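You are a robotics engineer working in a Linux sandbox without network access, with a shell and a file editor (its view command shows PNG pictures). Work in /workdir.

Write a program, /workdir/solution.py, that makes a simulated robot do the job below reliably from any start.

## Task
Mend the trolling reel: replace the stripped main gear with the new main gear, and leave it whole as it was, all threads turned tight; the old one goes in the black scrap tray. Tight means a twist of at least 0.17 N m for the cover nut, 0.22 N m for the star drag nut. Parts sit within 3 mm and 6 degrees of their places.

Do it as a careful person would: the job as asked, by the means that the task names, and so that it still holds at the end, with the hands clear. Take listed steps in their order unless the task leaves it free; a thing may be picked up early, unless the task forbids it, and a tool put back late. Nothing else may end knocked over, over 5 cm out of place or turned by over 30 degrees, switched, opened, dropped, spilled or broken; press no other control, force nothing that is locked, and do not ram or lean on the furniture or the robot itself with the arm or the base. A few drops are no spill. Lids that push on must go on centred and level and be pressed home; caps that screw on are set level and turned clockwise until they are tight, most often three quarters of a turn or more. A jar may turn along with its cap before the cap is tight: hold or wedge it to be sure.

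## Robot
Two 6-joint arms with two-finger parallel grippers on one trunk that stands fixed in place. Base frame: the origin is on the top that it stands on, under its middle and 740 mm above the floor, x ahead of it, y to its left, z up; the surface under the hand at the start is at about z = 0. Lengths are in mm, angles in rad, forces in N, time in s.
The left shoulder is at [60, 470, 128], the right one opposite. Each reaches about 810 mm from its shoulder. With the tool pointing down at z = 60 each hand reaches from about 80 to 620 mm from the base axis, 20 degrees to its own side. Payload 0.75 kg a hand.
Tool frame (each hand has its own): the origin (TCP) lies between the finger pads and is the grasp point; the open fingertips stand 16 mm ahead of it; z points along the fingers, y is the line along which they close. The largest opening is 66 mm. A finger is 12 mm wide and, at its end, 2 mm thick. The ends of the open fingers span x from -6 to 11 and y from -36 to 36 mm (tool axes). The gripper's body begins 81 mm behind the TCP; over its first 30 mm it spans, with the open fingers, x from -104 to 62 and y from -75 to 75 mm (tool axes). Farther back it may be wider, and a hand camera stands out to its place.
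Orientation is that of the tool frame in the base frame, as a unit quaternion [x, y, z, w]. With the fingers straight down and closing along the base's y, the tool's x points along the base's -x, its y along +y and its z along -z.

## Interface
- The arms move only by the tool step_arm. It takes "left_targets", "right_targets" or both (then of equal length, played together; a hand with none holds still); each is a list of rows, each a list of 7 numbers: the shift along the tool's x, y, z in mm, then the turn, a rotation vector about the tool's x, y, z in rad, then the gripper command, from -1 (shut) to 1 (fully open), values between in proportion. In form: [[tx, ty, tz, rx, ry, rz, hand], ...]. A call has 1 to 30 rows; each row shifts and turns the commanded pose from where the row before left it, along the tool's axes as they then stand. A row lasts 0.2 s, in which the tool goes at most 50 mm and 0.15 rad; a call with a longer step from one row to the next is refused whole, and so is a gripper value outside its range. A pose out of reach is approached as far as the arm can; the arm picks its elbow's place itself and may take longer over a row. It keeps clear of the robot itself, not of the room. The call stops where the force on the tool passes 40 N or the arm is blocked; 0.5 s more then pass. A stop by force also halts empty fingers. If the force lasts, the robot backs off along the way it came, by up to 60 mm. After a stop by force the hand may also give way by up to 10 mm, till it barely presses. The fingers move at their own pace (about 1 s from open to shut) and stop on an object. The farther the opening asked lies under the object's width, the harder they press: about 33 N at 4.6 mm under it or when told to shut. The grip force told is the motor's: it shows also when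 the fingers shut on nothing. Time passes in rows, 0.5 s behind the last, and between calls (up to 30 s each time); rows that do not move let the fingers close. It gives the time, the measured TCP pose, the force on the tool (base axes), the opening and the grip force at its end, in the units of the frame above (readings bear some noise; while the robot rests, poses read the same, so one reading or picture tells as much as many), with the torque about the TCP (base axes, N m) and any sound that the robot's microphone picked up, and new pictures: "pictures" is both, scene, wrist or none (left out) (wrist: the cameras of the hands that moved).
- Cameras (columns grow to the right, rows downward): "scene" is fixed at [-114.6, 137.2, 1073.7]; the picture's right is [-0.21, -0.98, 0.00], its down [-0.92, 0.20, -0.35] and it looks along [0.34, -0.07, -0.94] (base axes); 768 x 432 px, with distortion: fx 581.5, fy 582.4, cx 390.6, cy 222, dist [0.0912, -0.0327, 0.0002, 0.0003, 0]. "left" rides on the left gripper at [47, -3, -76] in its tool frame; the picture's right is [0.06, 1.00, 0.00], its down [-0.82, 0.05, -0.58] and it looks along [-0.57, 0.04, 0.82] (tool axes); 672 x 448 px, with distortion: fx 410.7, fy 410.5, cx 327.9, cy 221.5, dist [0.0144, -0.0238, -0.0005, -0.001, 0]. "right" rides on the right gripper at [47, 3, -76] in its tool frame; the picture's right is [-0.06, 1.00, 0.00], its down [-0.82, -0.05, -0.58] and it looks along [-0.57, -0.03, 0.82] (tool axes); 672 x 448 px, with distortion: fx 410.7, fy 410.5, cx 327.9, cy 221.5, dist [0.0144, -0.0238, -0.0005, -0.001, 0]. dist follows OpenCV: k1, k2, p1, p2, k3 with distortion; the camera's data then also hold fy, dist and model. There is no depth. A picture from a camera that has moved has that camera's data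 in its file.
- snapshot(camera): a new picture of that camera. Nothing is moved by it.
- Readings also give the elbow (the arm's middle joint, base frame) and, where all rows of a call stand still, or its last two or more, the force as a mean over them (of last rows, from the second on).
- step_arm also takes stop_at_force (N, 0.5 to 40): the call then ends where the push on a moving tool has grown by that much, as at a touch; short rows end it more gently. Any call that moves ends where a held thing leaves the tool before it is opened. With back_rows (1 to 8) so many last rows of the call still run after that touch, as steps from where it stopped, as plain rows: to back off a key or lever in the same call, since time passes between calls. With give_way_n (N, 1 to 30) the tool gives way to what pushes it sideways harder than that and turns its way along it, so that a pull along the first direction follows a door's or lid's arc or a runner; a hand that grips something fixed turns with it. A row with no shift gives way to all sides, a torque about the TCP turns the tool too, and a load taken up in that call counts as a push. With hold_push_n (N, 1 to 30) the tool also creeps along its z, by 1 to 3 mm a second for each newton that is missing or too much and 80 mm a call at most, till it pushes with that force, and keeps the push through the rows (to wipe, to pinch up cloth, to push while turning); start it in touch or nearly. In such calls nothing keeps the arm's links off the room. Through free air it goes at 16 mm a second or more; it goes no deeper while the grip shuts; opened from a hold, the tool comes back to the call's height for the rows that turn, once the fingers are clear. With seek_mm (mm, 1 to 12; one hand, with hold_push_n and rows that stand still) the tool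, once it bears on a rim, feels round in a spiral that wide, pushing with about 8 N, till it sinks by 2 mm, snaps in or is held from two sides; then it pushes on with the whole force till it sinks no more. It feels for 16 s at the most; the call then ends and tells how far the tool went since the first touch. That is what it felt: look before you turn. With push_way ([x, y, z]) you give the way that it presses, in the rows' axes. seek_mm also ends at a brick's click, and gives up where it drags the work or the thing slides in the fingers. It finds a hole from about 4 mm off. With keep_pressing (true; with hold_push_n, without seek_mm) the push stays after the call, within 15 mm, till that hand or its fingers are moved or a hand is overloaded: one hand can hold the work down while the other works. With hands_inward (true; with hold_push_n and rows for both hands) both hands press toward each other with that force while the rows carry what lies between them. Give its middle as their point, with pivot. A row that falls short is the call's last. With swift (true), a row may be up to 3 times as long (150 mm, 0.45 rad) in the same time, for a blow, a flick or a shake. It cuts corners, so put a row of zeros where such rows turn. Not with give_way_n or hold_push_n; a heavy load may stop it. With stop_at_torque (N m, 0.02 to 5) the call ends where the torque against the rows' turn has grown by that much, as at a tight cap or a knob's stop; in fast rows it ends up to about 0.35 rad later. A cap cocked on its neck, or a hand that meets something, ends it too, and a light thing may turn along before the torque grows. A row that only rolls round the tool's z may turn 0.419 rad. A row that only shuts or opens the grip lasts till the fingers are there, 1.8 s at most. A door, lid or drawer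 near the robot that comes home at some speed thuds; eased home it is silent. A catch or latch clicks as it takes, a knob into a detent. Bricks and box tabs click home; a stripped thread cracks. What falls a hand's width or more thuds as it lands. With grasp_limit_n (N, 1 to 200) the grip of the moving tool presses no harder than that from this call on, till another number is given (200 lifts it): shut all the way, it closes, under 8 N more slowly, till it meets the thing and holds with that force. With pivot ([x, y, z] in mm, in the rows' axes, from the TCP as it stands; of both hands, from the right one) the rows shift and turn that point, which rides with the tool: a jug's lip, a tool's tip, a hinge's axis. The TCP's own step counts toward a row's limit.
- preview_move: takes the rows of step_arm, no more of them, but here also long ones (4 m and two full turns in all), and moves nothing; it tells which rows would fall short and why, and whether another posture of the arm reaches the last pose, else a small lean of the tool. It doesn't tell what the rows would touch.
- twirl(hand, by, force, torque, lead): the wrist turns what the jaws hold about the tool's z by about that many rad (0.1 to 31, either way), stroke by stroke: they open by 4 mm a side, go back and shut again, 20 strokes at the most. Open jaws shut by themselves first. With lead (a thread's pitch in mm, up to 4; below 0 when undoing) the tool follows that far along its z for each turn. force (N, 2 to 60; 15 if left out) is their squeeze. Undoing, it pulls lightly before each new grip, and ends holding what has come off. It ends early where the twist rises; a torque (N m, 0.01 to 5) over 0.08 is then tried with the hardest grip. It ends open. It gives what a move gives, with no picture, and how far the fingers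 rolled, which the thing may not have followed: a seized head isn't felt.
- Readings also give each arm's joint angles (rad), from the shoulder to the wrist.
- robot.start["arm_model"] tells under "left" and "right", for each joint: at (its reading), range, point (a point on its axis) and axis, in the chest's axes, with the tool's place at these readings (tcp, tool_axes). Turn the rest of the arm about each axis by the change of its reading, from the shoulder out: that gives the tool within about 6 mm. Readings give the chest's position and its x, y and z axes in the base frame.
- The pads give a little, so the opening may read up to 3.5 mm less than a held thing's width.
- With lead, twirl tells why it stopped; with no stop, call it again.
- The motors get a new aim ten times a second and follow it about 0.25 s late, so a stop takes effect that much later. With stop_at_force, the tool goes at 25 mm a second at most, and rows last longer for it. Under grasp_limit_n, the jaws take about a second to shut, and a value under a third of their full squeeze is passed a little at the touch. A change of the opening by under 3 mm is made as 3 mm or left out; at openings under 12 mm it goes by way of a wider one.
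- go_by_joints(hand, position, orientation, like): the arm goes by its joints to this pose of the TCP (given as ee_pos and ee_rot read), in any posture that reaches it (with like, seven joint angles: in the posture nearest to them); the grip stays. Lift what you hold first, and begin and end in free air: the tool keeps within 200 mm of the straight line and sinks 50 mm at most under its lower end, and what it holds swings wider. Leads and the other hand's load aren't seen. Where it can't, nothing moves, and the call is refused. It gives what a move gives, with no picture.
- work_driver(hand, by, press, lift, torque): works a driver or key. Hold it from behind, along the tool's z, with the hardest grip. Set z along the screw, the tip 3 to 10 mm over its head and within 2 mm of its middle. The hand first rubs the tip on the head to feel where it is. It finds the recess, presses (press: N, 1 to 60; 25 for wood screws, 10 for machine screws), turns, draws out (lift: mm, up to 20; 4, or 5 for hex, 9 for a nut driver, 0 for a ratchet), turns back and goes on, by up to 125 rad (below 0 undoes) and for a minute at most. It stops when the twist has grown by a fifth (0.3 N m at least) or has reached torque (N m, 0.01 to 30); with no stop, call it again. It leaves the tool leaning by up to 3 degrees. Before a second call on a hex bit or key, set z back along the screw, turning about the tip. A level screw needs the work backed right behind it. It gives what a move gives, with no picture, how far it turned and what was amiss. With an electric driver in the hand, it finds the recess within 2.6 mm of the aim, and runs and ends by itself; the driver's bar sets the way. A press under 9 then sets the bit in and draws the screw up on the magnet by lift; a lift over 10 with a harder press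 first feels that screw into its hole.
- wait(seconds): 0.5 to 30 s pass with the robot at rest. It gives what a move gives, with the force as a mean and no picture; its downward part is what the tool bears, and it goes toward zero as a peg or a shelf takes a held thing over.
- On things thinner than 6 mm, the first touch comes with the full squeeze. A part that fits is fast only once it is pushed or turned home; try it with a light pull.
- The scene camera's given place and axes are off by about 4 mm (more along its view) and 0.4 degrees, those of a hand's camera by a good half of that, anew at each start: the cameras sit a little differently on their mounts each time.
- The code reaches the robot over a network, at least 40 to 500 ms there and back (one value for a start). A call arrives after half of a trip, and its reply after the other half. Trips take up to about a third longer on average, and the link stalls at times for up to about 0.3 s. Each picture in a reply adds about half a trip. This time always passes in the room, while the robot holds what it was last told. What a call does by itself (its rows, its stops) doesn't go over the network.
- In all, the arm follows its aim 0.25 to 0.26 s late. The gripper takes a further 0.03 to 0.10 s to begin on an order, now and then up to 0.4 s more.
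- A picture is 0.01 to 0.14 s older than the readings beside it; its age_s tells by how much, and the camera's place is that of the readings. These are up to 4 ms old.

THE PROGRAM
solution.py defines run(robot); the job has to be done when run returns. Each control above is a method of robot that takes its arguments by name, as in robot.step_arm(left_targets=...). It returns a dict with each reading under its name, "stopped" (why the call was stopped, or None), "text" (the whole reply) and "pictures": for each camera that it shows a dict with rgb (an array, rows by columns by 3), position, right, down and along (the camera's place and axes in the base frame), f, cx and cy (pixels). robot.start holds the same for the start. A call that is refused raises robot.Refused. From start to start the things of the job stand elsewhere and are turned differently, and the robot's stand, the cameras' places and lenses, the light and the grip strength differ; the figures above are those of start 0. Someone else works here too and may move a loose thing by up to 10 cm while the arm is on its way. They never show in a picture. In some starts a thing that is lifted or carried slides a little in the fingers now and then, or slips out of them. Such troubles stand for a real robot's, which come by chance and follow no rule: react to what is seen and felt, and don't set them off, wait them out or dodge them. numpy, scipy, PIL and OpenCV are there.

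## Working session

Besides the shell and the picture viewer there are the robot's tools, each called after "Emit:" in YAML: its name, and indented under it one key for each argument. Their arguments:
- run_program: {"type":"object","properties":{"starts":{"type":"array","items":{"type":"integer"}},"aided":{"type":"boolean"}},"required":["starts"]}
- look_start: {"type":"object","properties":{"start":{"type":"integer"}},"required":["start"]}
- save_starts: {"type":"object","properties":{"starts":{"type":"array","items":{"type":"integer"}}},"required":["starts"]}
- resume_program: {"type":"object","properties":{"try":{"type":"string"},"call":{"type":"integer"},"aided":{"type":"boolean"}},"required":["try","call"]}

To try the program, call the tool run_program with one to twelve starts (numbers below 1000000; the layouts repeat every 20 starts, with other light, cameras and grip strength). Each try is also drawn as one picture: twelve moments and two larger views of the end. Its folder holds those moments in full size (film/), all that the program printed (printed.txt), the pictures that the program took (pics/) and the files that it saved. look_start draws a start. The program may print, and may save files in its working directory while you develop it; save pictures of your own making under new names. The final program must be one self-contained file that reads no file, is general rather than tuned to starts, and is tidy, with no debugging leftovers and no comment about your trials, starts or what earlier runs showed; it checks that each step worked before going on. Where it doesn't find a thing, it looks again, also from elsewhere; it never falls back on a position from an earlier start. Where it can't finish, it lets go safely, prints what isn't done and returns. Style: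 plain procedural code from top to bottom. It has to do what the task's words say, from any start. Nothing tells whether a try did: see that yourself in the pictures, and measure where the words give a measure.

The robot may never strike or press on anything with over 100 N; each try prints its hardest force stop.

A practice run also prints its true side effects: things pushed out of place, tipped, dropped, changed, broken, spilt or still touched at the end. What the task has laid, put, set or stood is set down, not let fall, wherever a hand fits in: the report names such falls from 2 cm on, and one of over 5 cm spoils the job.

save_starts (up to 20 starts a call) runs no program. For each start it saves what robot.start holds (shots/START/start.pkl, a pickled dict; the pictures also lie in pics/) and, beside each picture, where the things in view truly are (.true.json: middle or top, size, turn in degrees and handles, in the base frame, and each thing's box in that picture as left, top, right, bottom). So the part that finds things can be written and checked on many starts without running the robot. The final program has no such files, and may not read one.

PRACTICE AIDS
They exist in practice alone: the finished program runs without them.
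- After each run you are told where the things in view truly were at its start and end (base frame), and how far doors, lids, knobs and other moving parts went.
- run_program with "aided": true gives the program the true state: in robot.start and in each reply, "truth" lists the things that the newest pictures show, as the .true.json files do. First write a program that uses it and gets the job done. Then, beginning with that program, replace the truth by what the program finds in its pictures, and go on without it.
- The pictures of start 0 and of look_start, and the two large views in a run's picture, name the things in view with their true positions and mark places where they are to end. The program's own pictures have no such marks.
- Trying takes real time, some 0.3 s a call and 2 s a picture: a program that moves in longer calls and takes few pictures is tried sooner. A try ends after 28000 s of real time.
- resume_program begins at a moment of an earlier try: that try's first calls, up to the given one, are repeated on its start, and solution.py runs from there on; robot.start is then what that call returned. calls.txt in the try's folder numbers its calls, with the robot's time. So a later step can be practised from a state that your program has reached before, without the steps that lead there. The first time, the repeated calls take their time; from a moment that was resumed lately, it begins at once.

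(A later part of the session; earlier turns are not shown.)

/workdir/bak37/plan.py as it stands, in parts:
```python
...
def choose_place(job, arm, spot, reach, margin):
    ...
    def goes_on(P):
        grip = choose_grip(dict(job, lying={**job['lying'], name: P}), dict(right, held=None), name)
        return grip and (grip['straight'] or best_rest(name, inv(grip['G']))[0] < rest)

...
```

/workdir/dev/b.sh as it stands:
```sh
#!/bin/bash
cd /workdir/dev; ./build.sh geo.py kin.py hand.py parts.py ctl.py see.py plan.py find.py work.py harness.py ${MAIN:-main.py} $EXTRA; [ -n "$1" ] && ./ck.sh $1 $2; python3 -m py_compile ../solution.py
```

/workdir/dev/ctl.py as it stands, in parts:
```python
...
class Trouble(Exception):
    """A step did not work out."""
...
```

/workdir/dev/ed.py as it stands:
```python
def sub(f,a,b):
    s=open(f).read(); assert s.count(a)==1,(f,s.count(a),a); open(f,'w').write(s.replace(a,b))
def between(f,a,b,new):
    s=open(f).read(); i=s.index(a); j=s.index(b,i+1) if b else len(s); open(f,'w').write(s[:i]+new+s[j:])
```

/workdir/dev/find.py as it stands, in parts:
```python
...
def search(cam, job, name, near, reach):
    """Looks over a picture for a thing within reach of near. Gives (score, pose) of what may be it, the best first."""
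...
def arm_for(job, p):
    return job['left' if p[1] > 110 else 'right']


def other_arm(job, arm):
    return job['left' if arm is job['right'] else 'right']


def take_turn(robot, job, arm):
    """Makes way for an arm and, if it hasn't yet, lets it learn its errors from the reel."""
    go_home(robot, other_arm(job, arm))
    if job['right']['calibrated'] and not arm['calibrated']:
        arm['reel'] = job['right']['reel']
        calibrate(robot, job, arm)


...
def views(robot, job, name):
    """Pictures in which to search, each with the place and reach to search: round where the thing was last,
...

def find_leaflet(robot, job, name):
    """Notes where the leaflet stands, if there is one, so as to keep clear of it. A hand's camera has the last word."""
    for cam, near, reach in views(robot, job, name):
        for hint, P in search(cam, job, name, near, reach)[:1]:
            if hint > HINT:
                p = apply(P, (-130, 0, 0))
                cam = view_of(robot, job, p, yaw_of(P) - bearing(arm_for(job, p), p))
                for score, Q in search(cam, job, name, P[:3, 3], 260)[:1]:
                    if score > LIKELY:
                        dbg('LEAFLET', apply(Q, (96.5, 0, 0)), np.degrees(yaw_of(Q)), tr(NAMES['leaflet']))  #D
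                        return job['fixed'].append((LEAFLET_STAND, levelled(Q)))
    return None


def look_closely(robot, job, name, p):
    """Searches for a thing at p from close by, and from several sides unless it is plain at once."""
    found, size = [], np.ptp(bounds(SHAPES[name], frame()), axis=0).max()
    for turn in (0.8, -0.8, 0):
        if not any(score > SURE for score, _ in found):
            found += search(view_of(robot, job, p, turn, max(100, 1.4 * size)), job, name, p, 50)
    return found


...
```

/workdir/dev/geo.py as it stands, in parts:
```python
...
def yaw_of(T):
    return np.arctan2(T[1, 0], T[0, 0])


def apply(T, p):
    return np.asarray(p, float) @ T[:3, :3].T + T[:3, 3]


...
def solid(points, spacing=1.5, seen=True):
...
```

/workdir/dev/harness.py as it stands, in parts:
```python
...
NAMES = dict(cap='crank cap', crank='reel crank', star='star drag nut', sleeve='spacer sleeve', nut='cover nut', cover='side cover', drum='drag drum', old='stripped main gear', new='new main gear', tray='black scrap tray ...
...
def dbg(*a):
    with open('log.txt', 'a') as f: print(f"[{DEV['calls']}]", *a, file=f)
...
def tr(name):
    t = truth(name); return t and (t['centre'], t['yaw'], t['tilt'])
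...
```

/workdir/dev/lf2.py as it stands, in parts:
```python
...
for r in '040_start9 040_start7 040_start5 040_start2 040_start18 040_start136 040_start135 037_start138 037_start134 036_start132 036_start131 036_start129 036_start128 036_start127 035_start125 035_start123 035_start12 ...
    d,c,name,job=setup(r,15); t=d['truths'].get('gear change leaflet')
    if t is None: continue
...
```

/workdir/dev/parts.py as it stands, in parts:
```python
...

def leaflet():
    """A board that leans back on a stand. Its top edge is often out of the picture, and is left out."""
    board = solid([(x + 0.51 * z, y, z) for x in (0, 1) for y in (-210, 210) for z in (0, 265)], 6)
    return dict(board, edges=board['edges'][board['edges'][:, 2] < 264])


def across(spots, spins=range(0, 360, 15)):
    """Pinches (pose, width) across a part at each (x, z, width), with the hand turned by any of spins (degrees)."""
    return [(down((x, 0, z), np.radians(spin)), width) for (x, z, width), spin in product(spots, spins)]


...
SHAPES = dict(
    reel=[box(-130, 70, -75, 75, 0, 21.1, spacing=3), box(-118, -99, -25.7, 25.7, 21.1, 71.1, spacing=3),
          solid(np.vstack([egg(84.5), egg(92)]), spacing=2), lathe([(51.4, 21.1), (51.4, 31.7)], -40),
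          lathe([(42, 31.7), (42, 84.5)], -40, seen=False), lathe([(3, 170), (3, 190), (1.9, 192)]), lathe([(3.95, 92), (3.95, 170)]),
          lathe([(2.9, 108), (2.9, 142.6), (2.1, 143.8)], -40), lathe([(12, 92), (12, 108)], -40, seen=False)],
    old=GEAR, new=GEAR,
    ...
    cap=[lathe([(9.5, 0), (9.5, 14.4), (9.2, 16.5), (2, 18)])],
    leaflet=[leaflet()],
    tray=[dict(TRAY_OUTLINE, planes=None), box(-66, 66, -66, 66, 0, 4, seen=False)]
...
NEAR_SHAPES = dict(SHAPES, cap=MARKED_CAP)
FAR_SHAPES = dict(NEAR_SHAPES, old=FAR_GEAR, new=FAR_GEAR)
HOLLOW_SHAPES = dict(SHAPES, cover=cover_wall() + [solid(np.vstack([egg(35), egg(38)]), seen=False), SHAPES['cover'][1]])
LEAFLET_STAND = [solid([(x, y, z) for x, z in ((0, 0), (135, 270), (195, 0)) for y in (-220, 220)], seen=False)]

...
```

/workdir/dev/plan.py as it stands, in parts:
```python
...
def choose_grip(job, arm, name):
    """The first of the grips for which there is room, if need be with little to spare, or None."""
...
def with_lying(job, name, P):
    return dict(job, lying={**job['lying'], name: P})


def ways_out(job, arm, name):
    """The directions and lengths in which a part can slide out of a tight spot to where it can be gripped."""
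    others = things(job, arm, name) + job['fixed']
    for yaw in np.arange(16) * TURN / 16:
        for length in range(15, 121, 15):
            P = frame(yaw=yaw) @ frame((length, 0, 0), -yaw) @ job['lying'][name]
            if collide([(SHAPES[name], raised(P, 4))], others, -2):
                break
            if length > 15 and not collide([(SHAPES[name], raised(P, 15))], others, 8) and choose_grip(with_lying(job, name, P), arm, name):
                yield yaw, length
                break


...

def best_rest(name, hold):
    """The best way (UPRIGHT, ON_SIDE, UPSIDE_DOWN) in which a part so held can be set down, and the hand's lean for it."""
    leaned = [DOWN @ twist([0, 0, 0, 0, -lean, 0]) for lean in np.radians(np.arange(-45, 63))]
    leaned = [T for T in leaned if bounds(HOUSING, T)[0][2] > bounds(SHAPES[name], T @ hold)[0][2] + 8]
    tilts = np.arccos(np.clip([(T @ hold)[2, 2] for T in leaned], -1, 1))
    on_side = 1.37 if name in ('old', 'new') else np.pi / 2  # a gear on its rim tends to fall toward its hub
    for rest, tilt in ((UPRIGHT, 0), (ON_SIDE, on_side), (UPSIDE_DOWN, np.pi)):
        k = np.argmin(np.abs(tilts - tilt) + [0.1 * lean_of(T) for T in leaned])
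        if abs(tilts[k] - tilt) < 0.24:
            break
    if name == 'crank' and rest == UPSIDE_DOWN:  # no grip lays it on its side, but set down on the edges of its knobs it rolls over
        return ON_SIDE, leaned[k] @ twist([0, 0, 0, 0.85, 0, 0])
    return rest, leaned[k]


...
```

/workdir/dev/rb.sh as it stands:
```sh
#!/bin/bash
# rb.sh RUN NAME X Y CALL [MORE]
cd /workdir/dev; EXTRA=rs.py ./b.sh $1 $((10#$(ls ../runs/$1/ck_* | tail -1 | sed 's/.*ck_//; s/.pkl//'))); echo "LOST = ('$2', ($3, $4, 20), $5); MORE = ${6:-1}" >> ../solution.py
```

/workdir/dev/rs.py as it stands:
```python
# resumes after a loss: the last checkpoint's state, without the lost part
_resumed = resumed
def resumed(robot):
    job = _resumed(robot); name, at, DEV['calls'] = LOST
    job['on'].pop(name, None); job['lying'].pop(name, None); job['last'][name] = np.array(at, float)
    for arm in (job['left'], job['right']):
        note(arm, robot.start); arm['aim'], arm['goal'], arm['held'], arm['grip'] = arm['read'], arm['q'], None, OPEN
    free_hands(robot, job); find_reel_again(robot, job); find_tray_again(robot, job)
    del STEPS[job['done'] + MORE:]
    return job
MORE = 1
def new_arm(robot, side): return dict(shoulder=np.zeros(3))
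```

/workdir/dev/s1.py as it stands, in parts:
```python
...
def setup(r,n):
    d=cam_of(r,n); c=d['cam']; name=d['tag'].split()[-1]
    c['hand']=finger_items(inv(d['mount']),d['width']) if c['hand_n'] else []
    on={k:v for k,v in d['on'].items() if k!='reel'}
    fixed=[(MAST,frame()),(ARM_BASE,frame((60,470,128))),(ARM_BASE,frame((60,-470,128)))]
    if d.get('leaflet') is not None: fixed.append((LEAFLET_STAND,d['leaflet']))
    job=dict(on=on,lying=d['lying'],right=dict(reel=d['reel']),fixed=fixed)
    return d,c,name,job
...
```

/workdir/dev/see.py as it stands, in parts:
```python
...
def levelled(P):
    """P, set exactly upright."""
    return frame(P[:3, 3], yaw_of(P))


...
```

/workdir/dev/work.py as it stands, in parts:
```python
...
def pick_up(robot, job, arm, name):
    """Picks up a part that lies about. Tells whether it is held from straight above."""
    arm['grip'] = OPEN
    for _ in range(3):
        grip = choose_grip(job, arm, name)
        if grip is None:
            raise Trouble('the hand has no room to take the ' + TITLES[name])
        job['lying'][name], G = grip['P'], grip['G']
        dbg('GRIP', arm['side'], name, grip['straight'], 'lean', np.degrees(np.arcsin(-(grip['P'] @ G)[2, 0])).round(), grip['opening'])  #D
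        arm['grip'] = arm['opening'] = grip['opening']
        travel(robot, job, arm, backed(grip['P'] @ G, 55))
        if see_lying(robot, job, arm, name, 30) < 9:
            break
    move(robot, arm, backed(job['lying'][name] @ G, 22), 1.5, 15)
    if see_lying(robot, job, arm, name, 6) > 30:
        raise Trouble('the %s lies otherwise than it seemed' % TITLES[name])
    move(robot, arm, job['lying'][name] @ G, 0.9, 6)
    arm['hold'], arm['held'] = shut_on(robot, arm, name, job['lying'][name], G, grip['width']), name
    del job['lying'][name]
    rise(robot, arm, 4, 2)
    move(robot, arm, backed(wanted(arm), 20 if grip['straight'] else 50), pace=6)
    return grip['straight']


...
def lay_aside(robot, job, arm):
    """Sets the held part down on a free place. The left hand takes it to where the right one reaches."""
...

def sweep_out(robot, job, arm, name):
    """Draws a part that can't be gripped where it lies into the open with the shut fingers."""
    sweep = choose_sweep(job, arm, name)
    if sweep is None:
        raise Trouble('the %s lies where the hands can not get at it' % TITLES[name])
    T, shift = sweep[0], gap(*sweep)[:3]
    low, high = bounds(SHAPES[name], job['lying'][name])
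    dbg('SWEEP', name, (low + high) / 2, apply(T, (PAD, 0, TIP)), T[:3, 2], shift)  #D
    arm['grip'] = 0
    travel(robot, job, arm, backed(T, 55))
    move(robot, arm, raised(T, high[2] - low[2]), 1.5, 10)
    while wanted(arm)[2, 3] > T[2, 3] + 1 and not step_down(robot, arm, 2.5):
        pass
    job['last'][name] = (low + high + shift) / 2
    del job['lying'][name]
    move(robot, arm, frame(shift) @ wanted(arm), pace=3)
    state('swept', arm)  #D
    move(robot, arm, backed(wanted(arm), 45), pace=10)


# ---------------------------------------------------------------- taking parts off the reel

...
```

View /workdir/v/a.png

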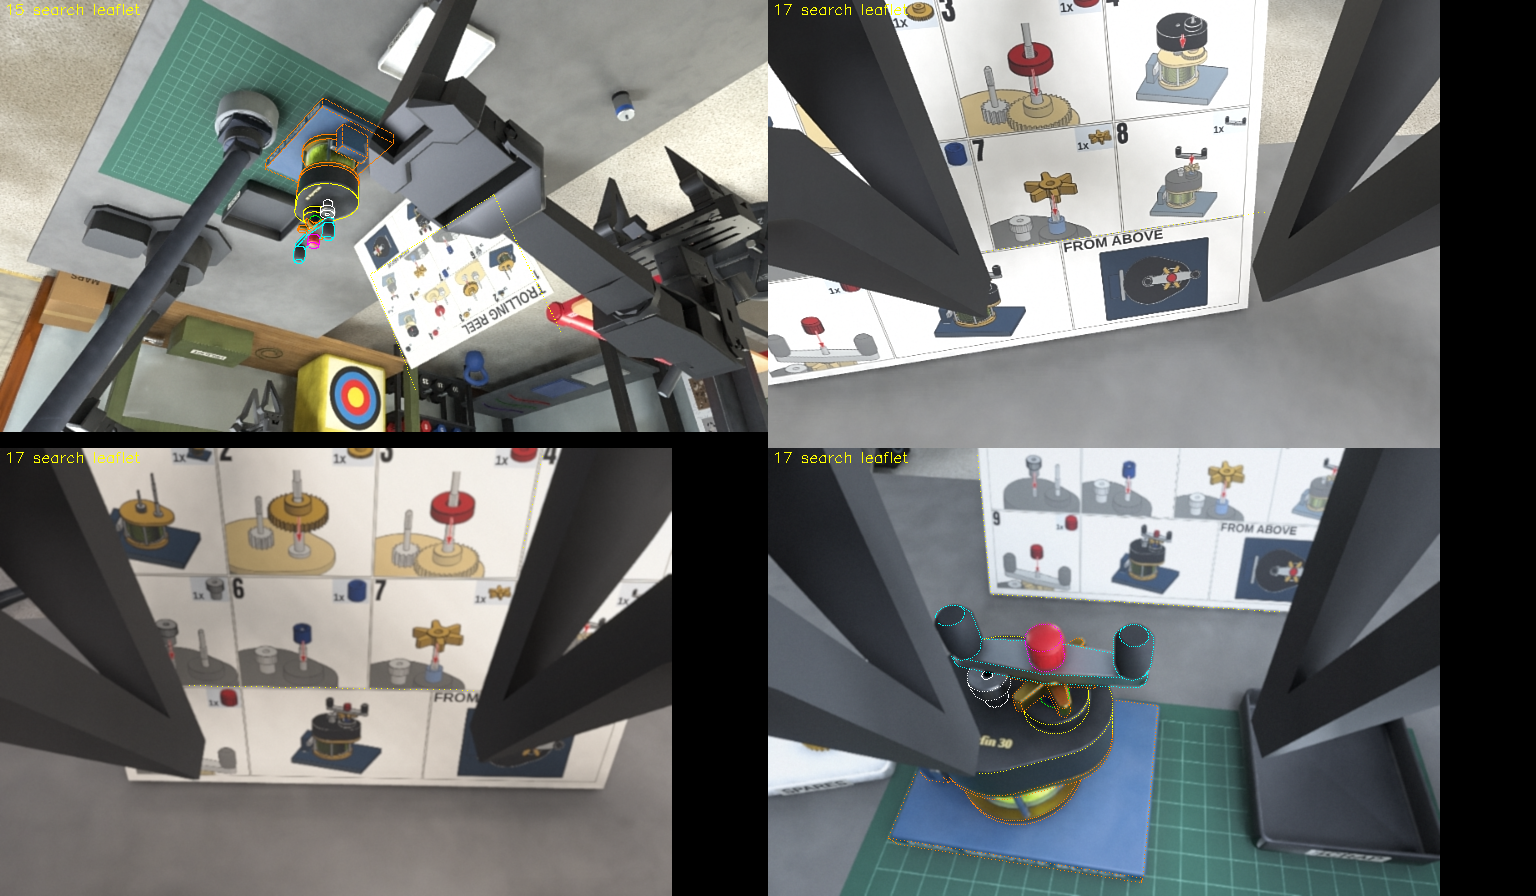

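```bash
cd /workdir/dev; export OMP_NUM_THREADS=1; cat > lf.py <<'E'
from s1 import *
import parts, json
runs=[]
for f in sorted(glob.glob('/workdir/runs/0[2-4]*/log.txt')):
    for l in open(f):
        if 'search leaflet' in l:
            runs.append((f.split('/')[-2], int(l[1:l.index(']')]))); break
seen=set()
full=solid([(x + 0.545 * z, y, z) for x in (0, 1) for y in (-210, 210) for z in (0, 265)], 6)
for S in (SHAPES,NEAR_SHAPES,FAR_SHAPES): S['leaflet']=[full]
L=[]
for r,n in runs[::-1]:
    s=r.split('start')[1]
    if s not in seen: L.append((r,n)); seen.add(s)
if len(sys.argv)>1: L=[a.split(':') for a in sys.argv[1:]]
for r,n in L:
    try: d,c,name,job=setup(r,n)
    except Exception as e: continue
    s=r.split('start')[1]
    t=d['truths'].get('gear change leaflet')
    out=[]
    for k in (1,5,9,15):
        cc=dict(c,rgb=cv2.morphologyEx(c['rgb'],cv2.MORPH_CLOSE,np.ones((k,k))))
        f=search(cc,job,name,d['near'],d['reach'])
        if not f: out.append('none'); continue
        P=f[0][1]; m=apply(P,(96.5,0,0))
        other=next((s for s,Q in f if np.linalg.norm((Q-P)[:3,3])>40),0)
        out.append('%.2f (%.2f) %s'%(f[0][0],other,(m-np.array(t['centre']))[:2].round() if t else m.round()))
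    print(r,n,*out,sep=' | ',flush=True)
E
python3 lf.py > /tmp/a.txt & python3 lf.py $(cat /tmp/leaf.txt) > /tmp/b.txt; wait; cat /tmp/a.txt; echo; cat /tmp/b.txt
```

```text
040_start9 | 15 | 0.38 (0.11) [9. 7.] | 0.41 (0.14) [10.  7.] | 0.41 (0.14) [9. 7.] | 0.48 (0.11) [10.  6.]
040_start7 | 15 | 0.43 (0.15) [0. 1.] | 0.47 (0.06) [-1.  2.] | 0.48 (0.06) [-0.  1.] | 0.57 (0.16) [0. 1.]
040_start5 | 15 | 0.58 (0.11) [ 6. -1.] | 0.61 (0.15) [ 6. -1.] | 0.68 (0.09) [ 5. -1.] | 0.68 (0.13) [ 5. -1.]
040_start3 | 15 | 0.27 (0.13) [18.  7.] | 0.29 (0.07) [17.  7.] | 0.31 (0.07) [19.  8.] | 0.33 (0.06) [18.  8.]
040_start2 | 15 | 0.31 (0.07) [ 2. -4.] | 0.33 (0.04) [ 2. -3.] | 0.37 (0.02) [ 2. -3.] | 0.42 (0.08) [ 2. -3.]
040_start19 | 16 | 0.28 (0.09) [ -3. -13.] | 0.31 (0.05) [ -2. -13.] | 0.32 (0.06) [ -2. -13.] | 0.38 (0.07) [ -2. -13.]
040_start18 | 15 | 0.50 (0.06) [-11.   0.] | 0.52 (0.14) [-11.   0.] | 0.56 (0.14) [-10.   1.] | 0.63 (0.11) [-11.  -0.]
040_start137 | 15 | 0.29 (0.25) [ 25. -16.] | 0.30 (0.23) [ 19. -10.] | 0.31 (0.25) [ 23. -13.] | 0.33 (0.23) [ 22. -13.]
040_start136 | 15 | 0.33 (0.18) [-8. -0.] | 0.31 (0.17) [-8. -0.] | 0.34 (0.14) [-7.  2.] | 0.37 (0.16) [-7.  1.]
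040_start135 | 15 | 0.37 (0.10) [0. 4.] | 0.38 (0.15) [1. 4.] | 0.40 (0.13) [1. 4.] | 0.42 (0.11) [0. 4.]
040_start13 | 15 | 0.09 (0.07) [134. -93.] | 0.08 (0.06) [135. -93.] | 0.18 (0.09) [ 7. -5.] | 0.22 (0.07) [ 7. -5.]
040_start10 | 15 | 0.32 (0.02) [-9. -3.] | 0.34 (0.02) [-7. -3.] | 0.36 (0.06) [-6. -3.] | 0.39 (0.04) [-7. -3.]
037_start138 | 15 | 0.49 (0.13) [5. 1.] | 0.50 (0.07) [6. 1.] | 0.51 (0.10) [6. 1.] | 0.47 (0.04) [5. 1.]
037_start134 | 15 | 0.42 (0.16) [2. 5.] | 0.45 (0.08) [2. 5.] | 0.48 (0.11) [1. 5.] | 0.57 (0.10) [2. 5.]
037_start133 | 15 | 0.38 (0.11) [-3.  7.] | 0.44 (0.04) [-2.  7.] | 0.47 (0.06) [-2.  7.] | 0.52 (0.03) [-2.  6.]
036_start132 | 15 | 0.56 (0.12) [-1.  4.] | 0.59 (0.10) [-1.  4.] | 0.64 (0.14) [-1.  3.] | 0.67 (0.13) [-1.  3.]
036_start131 | 15 | 0.46 (0.20) [-4. -2.] | 0.49 (0.20) [-2. -1.] | 0.46 (0.08) [-2. -1.] | 0.51 (0.07) [-2. -1.]
036_start130 | 15 | 0.27 (0.18) [ 6. -0.] | 0.31 (0.15) [8. 0.] | 0.33 (0.17) [10.  0.] | 0.35 (0.03) [10.  0.]
036_start129 | 15 | 0.43 (0.20) [3. 8.] | 0.42 (0.18) [4. 7.] | 0.44 (0.13) [5. 7.] | 0.46 (0.11) [6. 6.]
036_start128 | 15 | 0.49 (0.13) [ 1. 10.] | 0.51 (0.13) [2. 9.] | 0.50 (0.25) [ 2. 10.] | 0.51 (0.20) [ 1. 10.]
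036_start127 | 15 | 0.41 (0.26) [13.  5.] | 0.41 (0.17) [12.  2.] | 0.48 (0.16) [13.  3.] | 0.55 (0.18) [13.  3.]
035_start126 | 15 | 0.42 (0.07) [10. -1.] | 0.33 (0.08) [10. -1.] | 0.32 (0.11) [ 9. -1.] | 0.34 (0.08) [ 9. -2.]
035_start125 | 15 | 0.45 (0.11) [12. -7.] | 0.49 (0.07) [12. -7.] | 0.50 (0.10) [12. -7.] | 0.61 (0.09) [12. -7.]
035_start124 | 16 | 0.40 (0.17) [16. -5.] | 0.45 (0.09) [16. -5.] | 0.46 (0.16) [16. -5.] | 0.60 (0.15) [16. -5.]
035_start123 | 15 | 0.44 (0.14) [ 10. -11.] | 0.48 (0.11) [  9. -10.] | 0.49 (0.11) [  9. -10.] | 0.55 (0.12) [  9. -10.]
035_start122 | 15 | 0.41 (0.07) [5. 7.] | 0.46 (0.05) [4. 7.] | 0.46 (0.04) [5. 7.] | 0.41 (0.03) [4. 7.]
035_start121 | 16 | 0.50 (0.15) [-3.  2.] | 0.53 (0.10) [-2.  2.] | 0.57 (0.11) [-2.  2.] | 0.66 (0.07) [-1.  2.]

040_start137 | 17 | 0.07 (0.05) [ 5. -5.] | 0.08 (0.06) [ 6. -5.] | 0.08 (0.05) [ 6. -5.] | 0.08 (0.07) [ 6. -5.]
040_start136 | 17 | 0.07 (0.03) [-177.  -85.] | 0.07 (0.03) [-177.  -85.] | 0.08 (0.03) [-177.  -81.] | 0.07 (0.03) [-177.  -84.]
040_start135 | 17 | 0.06 (0.06) [-152.  -18.] | 0.09 (0.08) [-151.   98.] | 0.08 (0.08) [-151.   97.] | 0.09 (0.08) [-151.   98.]
040_start2 | 17 | 0.07 (0.06) [-148.   25.] | 0.09 (0.06) [-148.  -70.] | 0.09 (0.06) [-148.  -71.] | 0.09 (0.06) [-148.  -71.]
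040_start3 | 17 | 0.25 (0.16) [-2. -8.] | 0.27 (0.21) [-1. -9.] | 0.28 (0.21) [-1. -9.] | 0.28 (0.13) [-1. -9.]
040_start5 | 17 | 0.04 (0.03) [143.  67.] | 0.03 (0.03) [-157.  -83.] | 0.05 (0.03) [-142.   74.] | 0.04 (0.02) [-142.   82.]
040_start7 | 17 | 0.05 (0.04) [-151.   15.] | 0.05 (0.03) [-151.   15.] | 0.04 (0.04) [-149.  -79.] | 0.03 (0.02) [ 7. 39.]
040_start9 | 17 | 0.04 (0.02) [ 11. 104.] | 0.02 (0.02) [ 4. 50.] | 0.02 (0.02) [147. 112.] | 0.02 (0.02) [ 5. 34.]
040_start10 | 17 | 0.06 (0.06) [-132.  -33.] | 0.12 (0.06) [-131.   66.] | 0.13 (0.06) [-131.   66.] | 0.09 (0.09) [-127.  -78.]
040_start13 | 17 | 0.20 (0.14) [1. 2.] | 0.22 (0.08) [ 3. -7.] | 0.22 (0.10) [ 3. -7.] | 0.22 (0.05) [ 3. -7.]
040_start18 | 17 | 0.06 (0.04) [-128. -123.] | 0.05 (0.04) [-142.   79.] | 0.04 (0.04) [-139.   98.] | 0.05 (0.03) [ 6. 13.]
040_start19 | 18 | 0.03 (0.03) [ 5. -5.] | 0.04 (0.02) [  6. -14.] | 0.04 (0.03) [  6. -14.] | 0.04 (0.02) [  6. -14.]
```

```bash
cd /workdir/dev; export OMP_NUM_THREADS=1; cat ed.py; cat c8.py; python3 - <<'E'
from ed import *
between('find.py','def find_leaflet','def look_closely','''def find_leaflet(robot, job, name):
    """Notes where the leaflet stands, if there is one, so as to keep clear of it."""
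    for cam, near, reach in views(robot, job, name):
        blank = cv2.morphologyEx(cam['rgb'], cv2.MORPH_CLOSE, np.ones((15, 15)))  # wipes out its printed lines
        for score, P in search(dict(cam, rgb=blank), job, name, near, reach)[:1]:
            if score > 0.18:
                dbg('LEAFLET', apply(P, (96.5, 0, 0)), np.degrees(yaw_of(P)), tr(NAMES['leaflet']))  #D
                return job['fixed'].append((LEAFLET_STAND, levelled(P)))
    return None


''')
between('parts.py','def leaflet','def across','')
sub('parts.py',"leaflet=[leaflet()],","leaflet=[solid([(x + 0.545 * z, y, z) for x in (0, 1) for y in (-210, 210) for z in (0, 265)], 6)],")
sub('parts.py',"((0, 0), (135, 270), (195, 0))","((-15, 0), (130, 270), (195, 0))")
between('plan.py','def ways_out','def best_rest','')
between('work.py','def sweep_out','# ---------------------------------------------------------------- taking parts off','')
E
grep -n -A22 '^def fetch' work.py; sed -n 20,32p parts.py; grep -n with_lying *.py
```

```text
def sub(f,a,b):
    s=open(f).read(); assert s.count(a)==1,(f,s.count(a),a); open(f,'w').write(s.replace(a,b))
def between(f,a,b,new):
    s=open(f).read(); i=s.index(a); j=s.index(b,i+1) if b else len(s); open(f,'w').write(s[:i]+new+s[j:])
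from c4 import *
def clear(items,obs):
    lo,hi=-5,60
    for _ in range(7):
        m=(lo+hi)/2
        if collide(items,obs,m): hi=m
        else: lo=m
    return round(lo)
M=float(sys.argv[1])
for n in range(20):
    job=mkjob(n); r,l=job['right'],job['left']; out=[]
    for name in 'cap crank star sleeve nut cover drum old'.split():
        take(job,r,name,dict(P=r['reel']@job['on'].pop(name),G=grasp(name),opening=PARTS[name]['opening']))
        s=PARTS[name]['spot'] if name!='old' else job['lying']['tray'][:3,3]+(0,0,4)
        T,p=put(job,r,s,*((150,M) if name!='old' else (20,1)))
        tn=wrap(heading_of(T)-bearing(r,p))
        if np.abs(p-s).max()>0 or abs(tn)>.01: out.append((name,(p-s)[:2].tolist(),round(float(tn),1)))
    job['lying']['new']=job['new']
    g=choose_grip(job,l,'new'); take(job,l,'new',g)
    c=apply(l['reel'],(-30,0,0)); s=np.array([c[0]+130,0,0]); T,p=put(job,l,s,250,M)
    g=choose_grip(job,r,'new')
    for tag,arm,Q in (('L',l,T),('R',r,g['P']@g['G'])):
        way=line(Q,above(job,arm,Q),20)+[Q]; hand=[(HOUSING,P) for P in way]
        out.append('%s h%.1f reel %d leaflet %d'%(tag,heading_of(Q),clear(hand,things(job,arm)[:1]),clear(hand,job['fixed'][3:])))
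    print(n,(p-s)[:2],*out,flush=True)
172:def fetch(robot, job, name):
173-    """Gets a part into the right hand, held from straight above, wherever and however it is."""
174-    right = job['right']
175-    for _ in range(6):
176-        if name not in job['on'] and name not in job['lying']:
177-            locate(robot, job, name)
178-        if name in job['on']:
179-            take_turn(robot, job, right)
180-            return (unscrew if PARTS[name]['tight'] else pull_off)(robot, job, right, name)
181-        arm = arm_for(job, job['lying'][name][:3, 3])
182-        able = next((hand for hand in (arm, other_arm(job, arm)) if choose_grip(job, hand, name)), None)
183-        take_turn(robot, job, able or arm)
184-        if able is None:
185-            sweep_out(robot, job, arm, name)
186-        elif pick_up(robot, job, able, name) and able is right:
187-            return None
188-        else:
189-            lay_aside(robot, job, able)
190-    raise Trouble('the %s can not be stood up' % TITLES[name])
191-
192-
193-# ---------------------------------------------------------------- putting parts on the reel
194-
    return [prism([*outer[ends], *inner[ends]], 0, 38, seen=False) for ends in ConvexHull(outer).simplices]


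def knob(x):
    return lathe([(8.6, 10), (10, 14.7), (10, 31.9), (7.1, 35.9)], x)


def across(spots, spins=range(0, 360, 15)):
    """Pinches (pose, width) across a part at each (x, z, width), with the hand turned by any of spins (degrees)."""
    return [(down((x, 0, z), np.radians(spin)), width) for (x, z, width), spin in product(spots, spins)]


def along(spots):
plan.py:120:def with_lying(job, name, P):
plan.py:158:        grip = choose_grip(with_lying(job, name, P), dict(right, held=None), name)
```

```bash
cd /workdir/dev; export OMP_NUM_THREADS=1; python3 - <<'E'
from ed import *
between('work.py',"        arm = arm_for(job, job['lying'][name][:3, 3])\n        able","    raise Trouble('the %s can not be stood up'","""        nearer = arm_for(job, job['lying'][name][:3, 3])
        arm = next((hand for hand in (nearer, other_arm(job, nearer)) if choose_grip(job, hand, name)), nearer)
        take_turn(robot, job, arm)
        if pick_up(robot, job, arm, name) and arm is right:
            return None
        lay_aside(robot, job, arm)
""")
sub('work.py',"""        if grip is None:
            raise""","""        if grip is None:
            job['last'][name] = job['lying'].pop(name)[:3, 3]
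            raise""")
between('plan.py','def with_lying','def best_rest','')
sub('plan.py',"choose_grip(with_lying(job, name, P), dict(right, held=None), name)","choose_grip(dict(job, lying={**job['lying'], name: P}), dict(right, held=None), name)")
E
sed -n 1,30p c4.py; time python3 c8.py 7
```

```text
from vw import *
import ctl; ctl.dbg=lambda *a:None
from plan import *
import time
class R: pass
def mkjob(n):
    r=R(); r.start=pickle.load(open(f'/workdir/shots/{n}/start.pkl','rb'))
    d=json.load(open(f'/workdir/shots/{n}/pics/000_scene.true.json')); d=[v for v in d.values() if isinstance(v,list)][0]
    g={t['name']:t for t in d if 'centre' in t}; F=lambda t,z=0:frame((*t['centre'][:2],z),np.radians(t['yaw']))
    job=dict(on={n:p['seat'] for n,p in PARTS.items() if n!='new'},lying=dict(tray=F(g['black scrap tray'])),last={},right=new_arm(r,'right'),left=new_arm(r,'left'))
    for s in('left','right'): job[s]['reel']=F(g['trolling reel'])@frame((30,0,0))
    job['barred']=[(BEHIND_MAST,frame())]; job['fixed']=[(MAST,frame()),(ARM_BASE,frame(job['left']['shoulder'])),(ARM_BASE,frame(job['right']['shoulder'])),(LEAFLET_STAND,F(g.get('gear change leaflet',dict(centre=(520,-80),yaw=-90)))@frame(yaw=np.pi/2)@frame((-96.5,0,0)))]; job['new']=F(g['new main gear'],4)
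    return job
def at(arm,T): arm['q']=arm['goal']=posture(arm,within_reach(arm,T))
def take(job,arm,name,g):
    at(arm,g['P']@g['G']); arm['held'],arm['hold'],arm['opening']=name,inv(g['G']),g['opening']; job['lying'].pop(name,0)
def put(job,arm,spot,reach,margin):
    T,p=choose_place(job,arm,spot,reach,margin); name=arm['held']; job['lying'][name]=settled(name,T@arm['hold']); arm['held']=None; return T,p
if __name__=='__main__':
  for n in range(20):
    job=mkjob(n); r,l=job['right'],job['left']; out=[]; t0=time.time()
    for name in 'cap crank star sleeve nut cover drum old'.split():
        take(job,r,name,dict(P=r['reel']@job['on'].pop(name),G=grasp(name),opening=PARTS[name]['opening']))
        s=PARTS[name]['spot'] if name!='old' else job['lying']['tray'][:3,3]+(0,0,4)
        T,p=put(job,r,s,*((150,7) if name!='old' else (20,1)))
        tn=wrap(heading_of(T)-bearing(r,p))
        if np.abs(p-s).max()>0 or abs(tn)>.01: out.append((name,(p-s)[:2].tolist(),round(float(tn),1)))
    job['lying']['new']=job['new']
    g=choose_grip(job,l,'new'); out.append((g['straight'],round(float(wrap(heading_of(g['P']@g['G'])-bearing(l,g['P'][:3,3]))),1))); take(job,l,'new',g)
    c=apply(l['reel'],(-30,0,0)); s=np.array([c[0]+130,0,0]); T,p=put(job,l,s,250,7); out.append(('hand',(p-c)[:2].round().tolist(),round(float(heading_of(T)),1)))
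0 [0. 0.] L h-1.4 reel 13 leaflet 20 R h1.3 reel 13 leaflet 4
1 [0. 0.] L h-1.0 reel 19 leaflet 33 R h1.0 reel 22 leaflet 42
2 [0. 0.] L h-1.1 reel 13 leaflet 39 R h1.1 reel 13 leaflet 50
3 [0. 0.] L h-1.5 reel 13 leaflet 19 R h1.4 reel 13 leaflet 22
4 [0. 0.] L h-1.1 reel 13 leaflet 12 R h1.1 reel 13 leaflet 19
5 [0. 0.] L h-1.1 reel 13 leaflet 47 R h1.1 reel 13 leaflet 47
6 [0. 0.] L h-1.7 reel 13 leaflet 15 R h1.4 reel 13 leaflet 5
7 [0. 0.] L h-1.5 reel 13 leaflet 18 R h1.4 reel 13 leaflet 15
8 [0. 0.] L h-1.3 reel 13 leaflet 16 R h1.1 reel 13 leaflet 8
9 [0. 0.] L h-1.1 reel 13 leaflet 11 R h1.1 reel 13 leaflet 7
10 [0. 0.] L h-1.1 reel 13 leaflet 7 R h1.1 reel 13 leaflet 15
11 [0. 0.] L h-1.3 reel 13 leaflet 11 R h1.3 reel 13 leaflet 18
12 [0. 0.] L h-1.1 reel 13 leaflet 17 R h1.1 reel 13 leaflet 26
13 [0. 0.] L h-1.3 reel 13 leaflet 19 R h1.4 reel 13 leaflet 10
14 [0. 0.] L h-1.0 reel 13 leaflet 24 R h1.0 reel 13 leaflet 25
15 [0. 0.] L h-1.0 reel 13 leaflet 37 R h1.0 reel 13 leaflet 40
16 [0. 0.] L h-1.0 reel 13 leaflet 11 R h1.0 reel 13 leaflet 11
17 [0. 0.] L h-1.2 reel 13 leaflet 15 R h1.3 reel 13 leaflet 15
18 [0. 0.] L h-1.1 reel 13 leaflet 20 R h1.1 reel 13 leaflet 22
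19 [0. 0.] L h-1.1 reel 13 leaflet 34 R h1.1 reel 13 leaflet 34
real	0m12.015s
user	0m11.876s
sys	0m0.116s
```

```bash
cd /workdir/dev; export OMP_NUM_THREADS=1; grep -n -E 'SABOTAGE|TROUBLE|checkpoint' ../runs/037_start134/log.txt | tail -14 | cut -c1-160; ./rb.sh 037_start134 cover 409 -306 895; tail -3 ../solution.py | cut -c1-200
```

```text
399:[579] == checkpoint scrap old call 579 cpu 94
467:[675] == checkpoint put_back new call 675 cpu 108
472:[681] TROUBLE the drag drum is not where it was [ 347.44 -464.48   40.53]
485:[716] SABOTAGE drum [327.9, -314.6, 225.1]
488:[716] TROUBLE the drag drum has slipped from the fingers [ 330.15 -318.6   226.59]
530:[787] == checkpoint put_back drum call 787 cpu 121
537:[803] SABOTAGE cover [306.3, -269.8, 265.0]
540:[803] TROUBLE the side cover has slipped from the fingers [ 308.71 -273.52  266.34]
576:[895] TROUBLE the side cover is not where it was [ 413.48 -340.09  104.88]
609:[982] TROUBLE the side cover is not where it was [ 413.09 -336.1   104.4 ]
645:[1077] TROUBLE the side cover is not where it was [ 411.62 -340.19  106.89]
681:[1170] TROUBLE the side cover is not where it was [ 415.61 -336.24  111.01]
717:[1264] TROUBLE the side cover is not where it was [ 413.01 -339.07  106.78]
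750:[1352] TROUBLE the side cover is not where it was [ 369.24 -343.66  116.06]

SAVED = b'eJzFfQdcE8n7PkhRsaF4lrNFxa4IhC5mVlFB0ZwGVFAQAgSCBIIhUUBRUBTQ2ONZTwT1FPsd5yko2dj17GIXFTx7w3qK6PnfZGY3ZAvw/bV/Pn7c5H3fmXnfZ955dvedTUi3XPWbyszwStP0VlvKJNFKjeFdUmyURCM1V1tFSsWxCQZZA7FSo26ToIpPTH
LOST = ('cover', (409, -306, 20), 895); MORE = 1
```

Emit:
resume_program:
  try: "037_start134"
  call: 895
  aided: true

```text
start 134: the program ran to its end; ended at 2161 s after 222 calls; force stops 0; side effects: none; picture: runs/041_start134/film.png
truly, at the start (base frame, mm): trolling reel middle [227.0, -53.0, 96.0], turned -83.0 degrees; new main gear middle [255.0, 216.0, 13.0], turned -105.0 degrees; side cover middle [228.0, -55.0, 117.0], turned -83.0 degrees; reel crank middle [231.0, -83.0, 187.0], turned -83.0 degrees; cover nut middle [226.0, -43.0, 142.0], turned -83.0 degrees; star drag nut middle [231.0, -83.0, 164.0], turned -83.0 degrees; crank cap middle [231.0, -83.0, 189.0], turned -83.0 degrees; black scrap tray top [223.0, -284.0, 4.0], turned -88.0 degrees; black scrap tray middle [223.0, -284.0, 15.0], turned -88.0 degrees; white spares tray middle [255.0, 216.0, 8.0], turned -105.0 degrees; gear change leaflet middle [565.0, -97.0, 133.0], turned -91.0 degrees; decoy motor middle [580.0, 340.0, 27.0], turned 102.0 degrees
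truly, at the end (base frame, mm): trolling reel middle [227.0, -53.0, 96.0], turned -83.0 degrees; side cover middle [228.0, -54.0, 117.0], turned -83.0 degrees; spacer sleeve middle [290.0, -547.0, 8.0], turned 161.0 degrees; reel crank middle [286.0, -623.0, 18.0], turned 146.0 degrees; cover nut middle [343.0, -549.0, 13.0], turned 63.0 degrees; star drag nut middle [262.0, -475.0, 6.0], turned -134.0 degrees; crank cap middle [243.0, -545.0, 9.0], turned 156.0 degrees; stripped main gear middle [217.0, -279.0, 13.0], turned -136.0 degrees; black scrap tray top [221.0, -284.0, 4.0], turned -89.0 degrees; black scrap tray middle [221.0, -284.0, 15.0], turned -89.0 degrees; white spares tray middle [256.0, 217.0, 8.0], turned -105.0 degrees; decoy motor middle [580.0, 340.0, 27.0], turned 102.0 degrees
Mishap: the side cover is not where it was.
Mishap: the side cover is not where it was.
The reel is mended.
```

```bash
cd /workdir/dev; grep -v -E 'settle|surprise|lower|^\[[0-9]+\] see ' ../runs/041_start134/log.txt | cut -c1-190 | head -70
```

```text
[911] tray 0.86 [-1.27  0.82 -0.27  0.    0.   -0.38] [ 220.45 -283.86   -3.06] ([221.0, -284.0, 15.0], -89.0, 0)
[915] search cover 0.55 [ 411. -333.   52.] 169; 0.55 [ 411. -333.   52.] 169; 0.55 [ 410. -333.   52.] 169; cpu 25
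[917] search cover 0.52 [ 410. -333.   51.] 170; 0.52 [ 410. -333.   51.] 170; 0.52 [ 410. -333.   51.] 170; cpu 28
[917] LOCATED cover [ 410.11 -332.98   50.89] [-0.01 -0.17 -0.99] truth ([409.0, -306.0, 24.0], -85.0, 170)
[917] GRIP right cover False lean -34.0 15
[921] part cover 0.79 [ 0.74  2.17  1.62  0.49 -0.42  0.16] [ 410.86 -330.8    52.51]
[925] part cover 0.8 [ 0.55  0.83 -0.89  4.66  2.62 -0.27] [ 411.41 -329.97   51.62]
[930] grip cover pad [ 450.9 -322.7   37.5] z [10.8 34.2] lag [ 2.9 -0.7  4.6  0.  -0.7 -0. ] w 2.7 F [-0.4  0.  -0.2] [-0.02 -0.12 -0.08] roll 1.3
[941] held cover 0.84 [-0.45  0.75 -0.85  0.56  0.28 -1.35]  0.84 [-2.62  0.62  0.07  0.2   3.16 -1.16]
[952] set cover -2.0
[956] part cover 0.2 [11.17 11.75 -2.62 -0.26 -3.91 -9.  ] [ 382.2  -513.3    84.07]
[956] TROUBLE the side cover is not where it was [ 334.13 -553.96  108.73]
[973] tray 0.86 [ 0.32 -1.    0.01  0.    0.    0.05] [ 220.77 -284.87   -3.06] ([221.0, -284.0, 15.0], -89.0, 0)
[977] search cover 0.15 [ 304. -437.   53.] 169; 0.15 [ 352. -437.   49.] 136; 0.15 [ 305. -437.   52.] 168; cpu 59
[979] search cover 0.53 [ 305. -437.   53.] 170; 0.53 [ 305. -437.   53.] 170; 0.52 [ 305. -437.   53.] 169; cpu 61
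[979] LOCATED cover [ 304.75 -436.97   53.16] [-0.16 -0.06 -0.98] truth ([328.0, -426.0, 24.0], -161.0, 170)
[979] GRIP right cover False lean -33.0 15
[983] part cover 0.85 [ 0.86  0.3  -0.44  0.03 -0.72 -0.24] [ 305.61 -436.67   52.71]
[985] part cover 0.85 [-0.06  0.13  0.11  0.73 -0.47 -0.14] [ 305.55 -436.54   52.82]
[987] grip cover pad [ 291.  -400.8   39.9] z [-24.2 -18.2] lag [ 1.3  0.8  4.6  0.3 -1.1 -0.2] w 2.0 F [6.3 2.2 0.3] [-0.09  0.17 -0.04] roll -0.27
[996] held cover 0.79 [ 0.02  0.31 -0.75  0.24  0.15 -1.17]  0.79 [-2.32  0.3  -0.99  0.15  3.29 -0.53]
[1007] set cover -0.7
[1011] part cover 0.22 [12.34  1.33  0.07 -7.09  0.86  8.76] [ 409.7  -476.72   35.41]
[1011] TROUBLE the side cover is not where it was [ 418.21 -426.18   78.73]
[1027] tray 0.86 [-0.29  0.16  0.2   0.    0.   -0.03] [ 220.48 -284.7    -2.86] ([221.0, -284.0, 15.0], -89.0, 0)
[1031] search cover 0.47 [ 403. -457.   34.] 89; 0.45 [ 403. -457.   35.] 89; 0.42 [ 403. -457.   34.] 89; cpu 89
[1033] search cover 0.57 [ 403. -455.   35.] 90; 0.56 [ 403. -455.   35.] 90; 0.51 [ 403. -455.   35.] 90; cpu 93
[1033] LOCATED cover [ 402.83 -455.41   34.89] [-0.11 -0.99 -0.  ] truth ([377.0, -474.0, 47.0], -6.0, 90)
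[1033] GRIP right cover False lean 49.0 53
[1037] part cover 0.81 [-0.4   1.94 -0.45 -0.14 -0.7   0.92] [ 402.42 -453.47   34.44]
[1042] part cover 0.8 [ 0.59 -0.39  1.58  0.93 -0.68 -0.37] [ 403.02 -453.86   36.02]
[1045] grip cover pad [ 398.8 -496.6   33.4] z [-1.4 44.8] lag [ 2.8  0.3  6.5 -0.4 -1.2 -0.3] w 41.0 F [ 1.3 -1.   0.1] [-0.12  0.05  0.01] roll -2.24
[1056] held cover 0.85 [ 0.65 -0.08 -0.25  0.1   0.25 -0.34]  0.85 [ 0.79 -0.03 -0.37  0.19  0.13 -0.33]
[1067] set cover -1.4
[1071] part cover 0.84 [-0.22 -3.4   0.01  0.    0.    0.27] [ 447.84 -619.28   -1.45]
[1071] GRIP right cover True lean -0.0 53
[1076] part cover 0.83 [ 0.6  -0.73 -0.84  0.    0.    0.59] [ 448.44 -620.02   -2.3 ]
[1078] part cover 0.79 [ 1.18  0.22  0.28  0.    0.   -0.08] [ 449.62 -619.8    -2.01]
[1080] grip cover pad [ 449.7 -620.5   37.6] z [-0.1  0.1] lag [ 0.2  0.4  1.6 -0.2 -0.4  0. ] w 41.0 F [ 2.2 -0.9  6.5] [0.35 0.22 0.03] roll -0.45
[1089] held cover 0.79 [-0.21 -0.04 -0.29 -0.25  0.09 -0.2 ]  0.79 [-0.2  -0.03 -0.36 -0.26  0.16 -0.18]
[1092] over tip pad [ -0.    0.2 196.2] z [0.1 0.1] lag [ 0.7  1.  15.3  2.2 -1.1  0.1] w 41.0 F [-0.3 -1.8 -4.2] [0.01 0.1  0.02] roll 1.05
[1095] held cover 0.78 [ 0.   -0.09 -0.04 -0.23  0.05 -0.17]  0.78 [ 0.   -0.09 -0.05 -0.23  0.07 -0.16]
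[1095] rests cover 64.0
[1097] STOP pad [  0.2   1.4 133.6] z [1.6 0.6] lag [ 0.   2.1 75.3  3.9 -0.5 -0.1] w 41.0 F [-1.2 -3.  -0.9] [ 0.23 -0.07 -0.02] roll 1.05 the right tool went since the first touch: [0.2, -
[1097] SEEK pad [  0.2   1.4 133.6] z [1.6 0.6] lag [0. 0. 0. 0. 0. 0.] w 41.0 F [-1.2 -3.  -0.9] [ 0.23 -0.07 -0.02] roll 1.05 the right tool went since the first touch: [0.2, -1.6, -62.3] 
[1100] rests cover 1.8
[1106] fitted cover 0.83 [-0.75  0.26  0.11 -0.69 -0.   -0.1 ]
[1106] == checkpoint put_back cover call 1106 cpu 95
```

View /workdir/runs/041_start134/film.png

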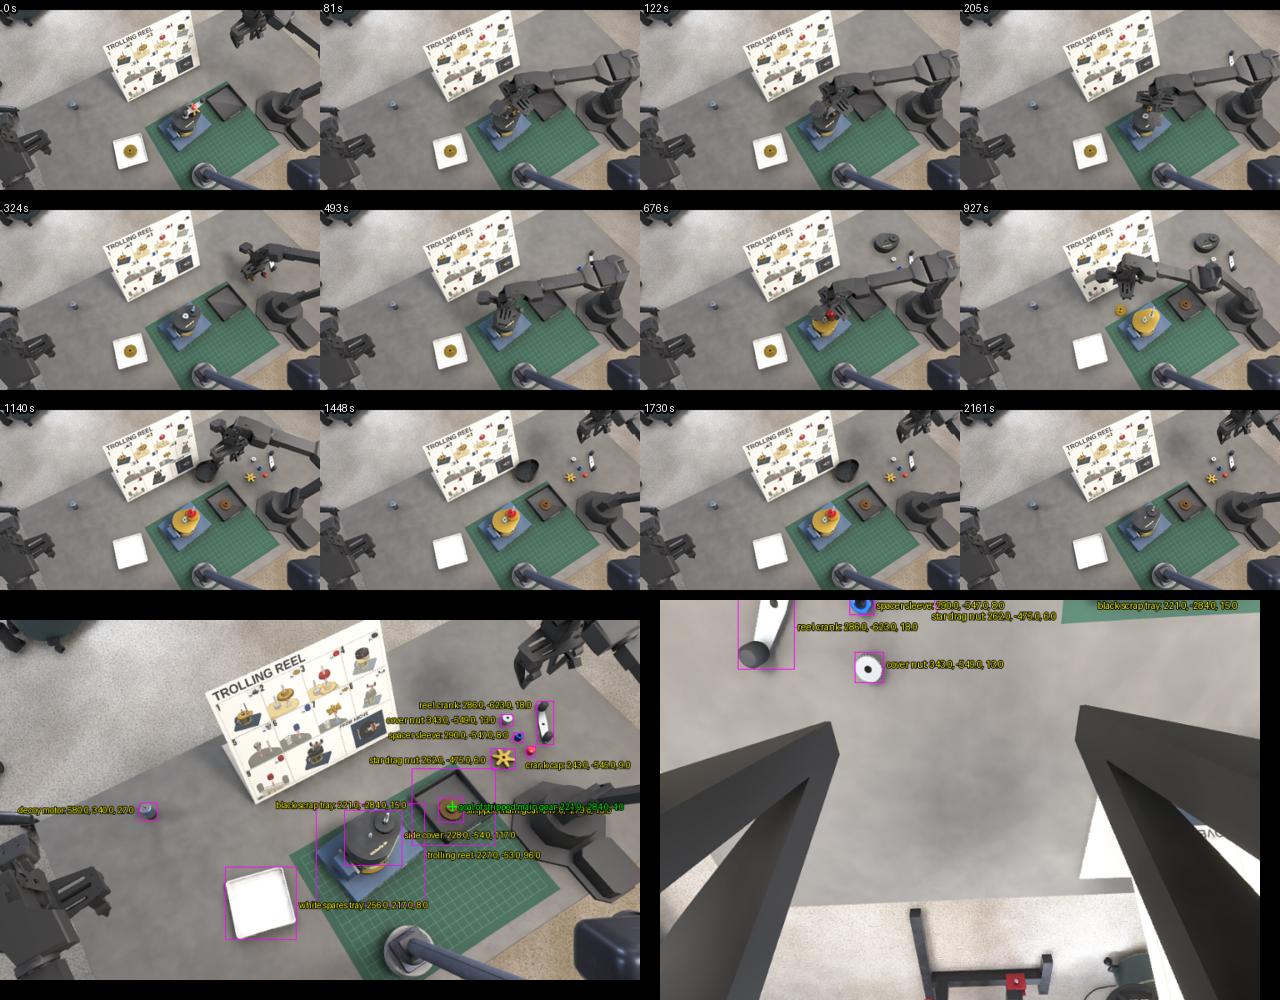

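```bash
cd /workdir/dev; export OMP_NUM_THREADS=1; ./rb.sh 037_start137 nut 230 -280 540; tail -1 ../solution.py | cut -c1-200
```

```text
LOST = ('nut', (230, -280, 20), 540); MORE = 1
```

Emit:
resume_program:
  try: "037_start137"
  call: 540
  aided: true

```text
start 137: the program ran to its end; ended at 1821 s after 354 calls; force stops 0; side effects: none; picture: runs/042_start137/film.png
truly, at the start (base frame, mm): trolling reel middle [233.0, 27.0, 96.0], turned -91.0 degrees; new main gear middle [257.0, 236.0, 13.0], turned -74.0 degrees; side cover middle [233.0, 25.0, 117.0], turned -91.0 degrees; spacer sleeve middle [232.0, -3.0, 150.0], turned -91.0 degrees; reel crank middle [232.0, -3.0, 187.0], turned -91.0 degrees; cover nut middle [233.0, 37.0, 142.0], turned -91.0 degrees; star drag nut middle [232.0, -3.0, 164.0], turned -91.0 degrees; crank cap middle [232.0, -3.0, 189.0], turned -91.0 degrees; black scrap tray top [260.0, -224.0, 4.0], turned -89.0 degrees; black scrap tray middle [260.0, -224.0, 15.0], turned -89.0 degrees; gear change leaflet middle [550.0, -71.0, 133.0], turned -88.0 degrees; white spares tray middle [257.0, 236.0, 8.0], turned -74.0 degrees
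truly, at the end (base frame, mm): trolling reel middle [233.0, 27.0, 96.0], turned -91.0 degrees; new main gear middle [257.0, 236.0, 13.0], turned -74.0 degrees; side cover middle [233.0, 25.0, 117.0], turned -91.0 degrees; spacer sleeve middle [294.0, -549.0, 8.0], turned 163.0 degrees; reel crank middle [293.0, -624.0, 18.0], turned 147.0 degrees; cover nut middle [347.0, -548.0, 13.0], turned -147.0 degrees; star drag nut middle [276.0, -476.0, 6.0], turned 178.0 degrees; black scrap tray top [262.0, -235.0, 4.0], turned -86.0 degrees; black scrap tray middle [262.0, -235.0, 15.0], turned -86.0 degrees; white spares tray middle [257.0, 236.0, 8.0], turned -74.0 degrees; decoy motor middle [580.0, 390.0, 27.0], turned 102.0 degrees
The reel is mended.
```

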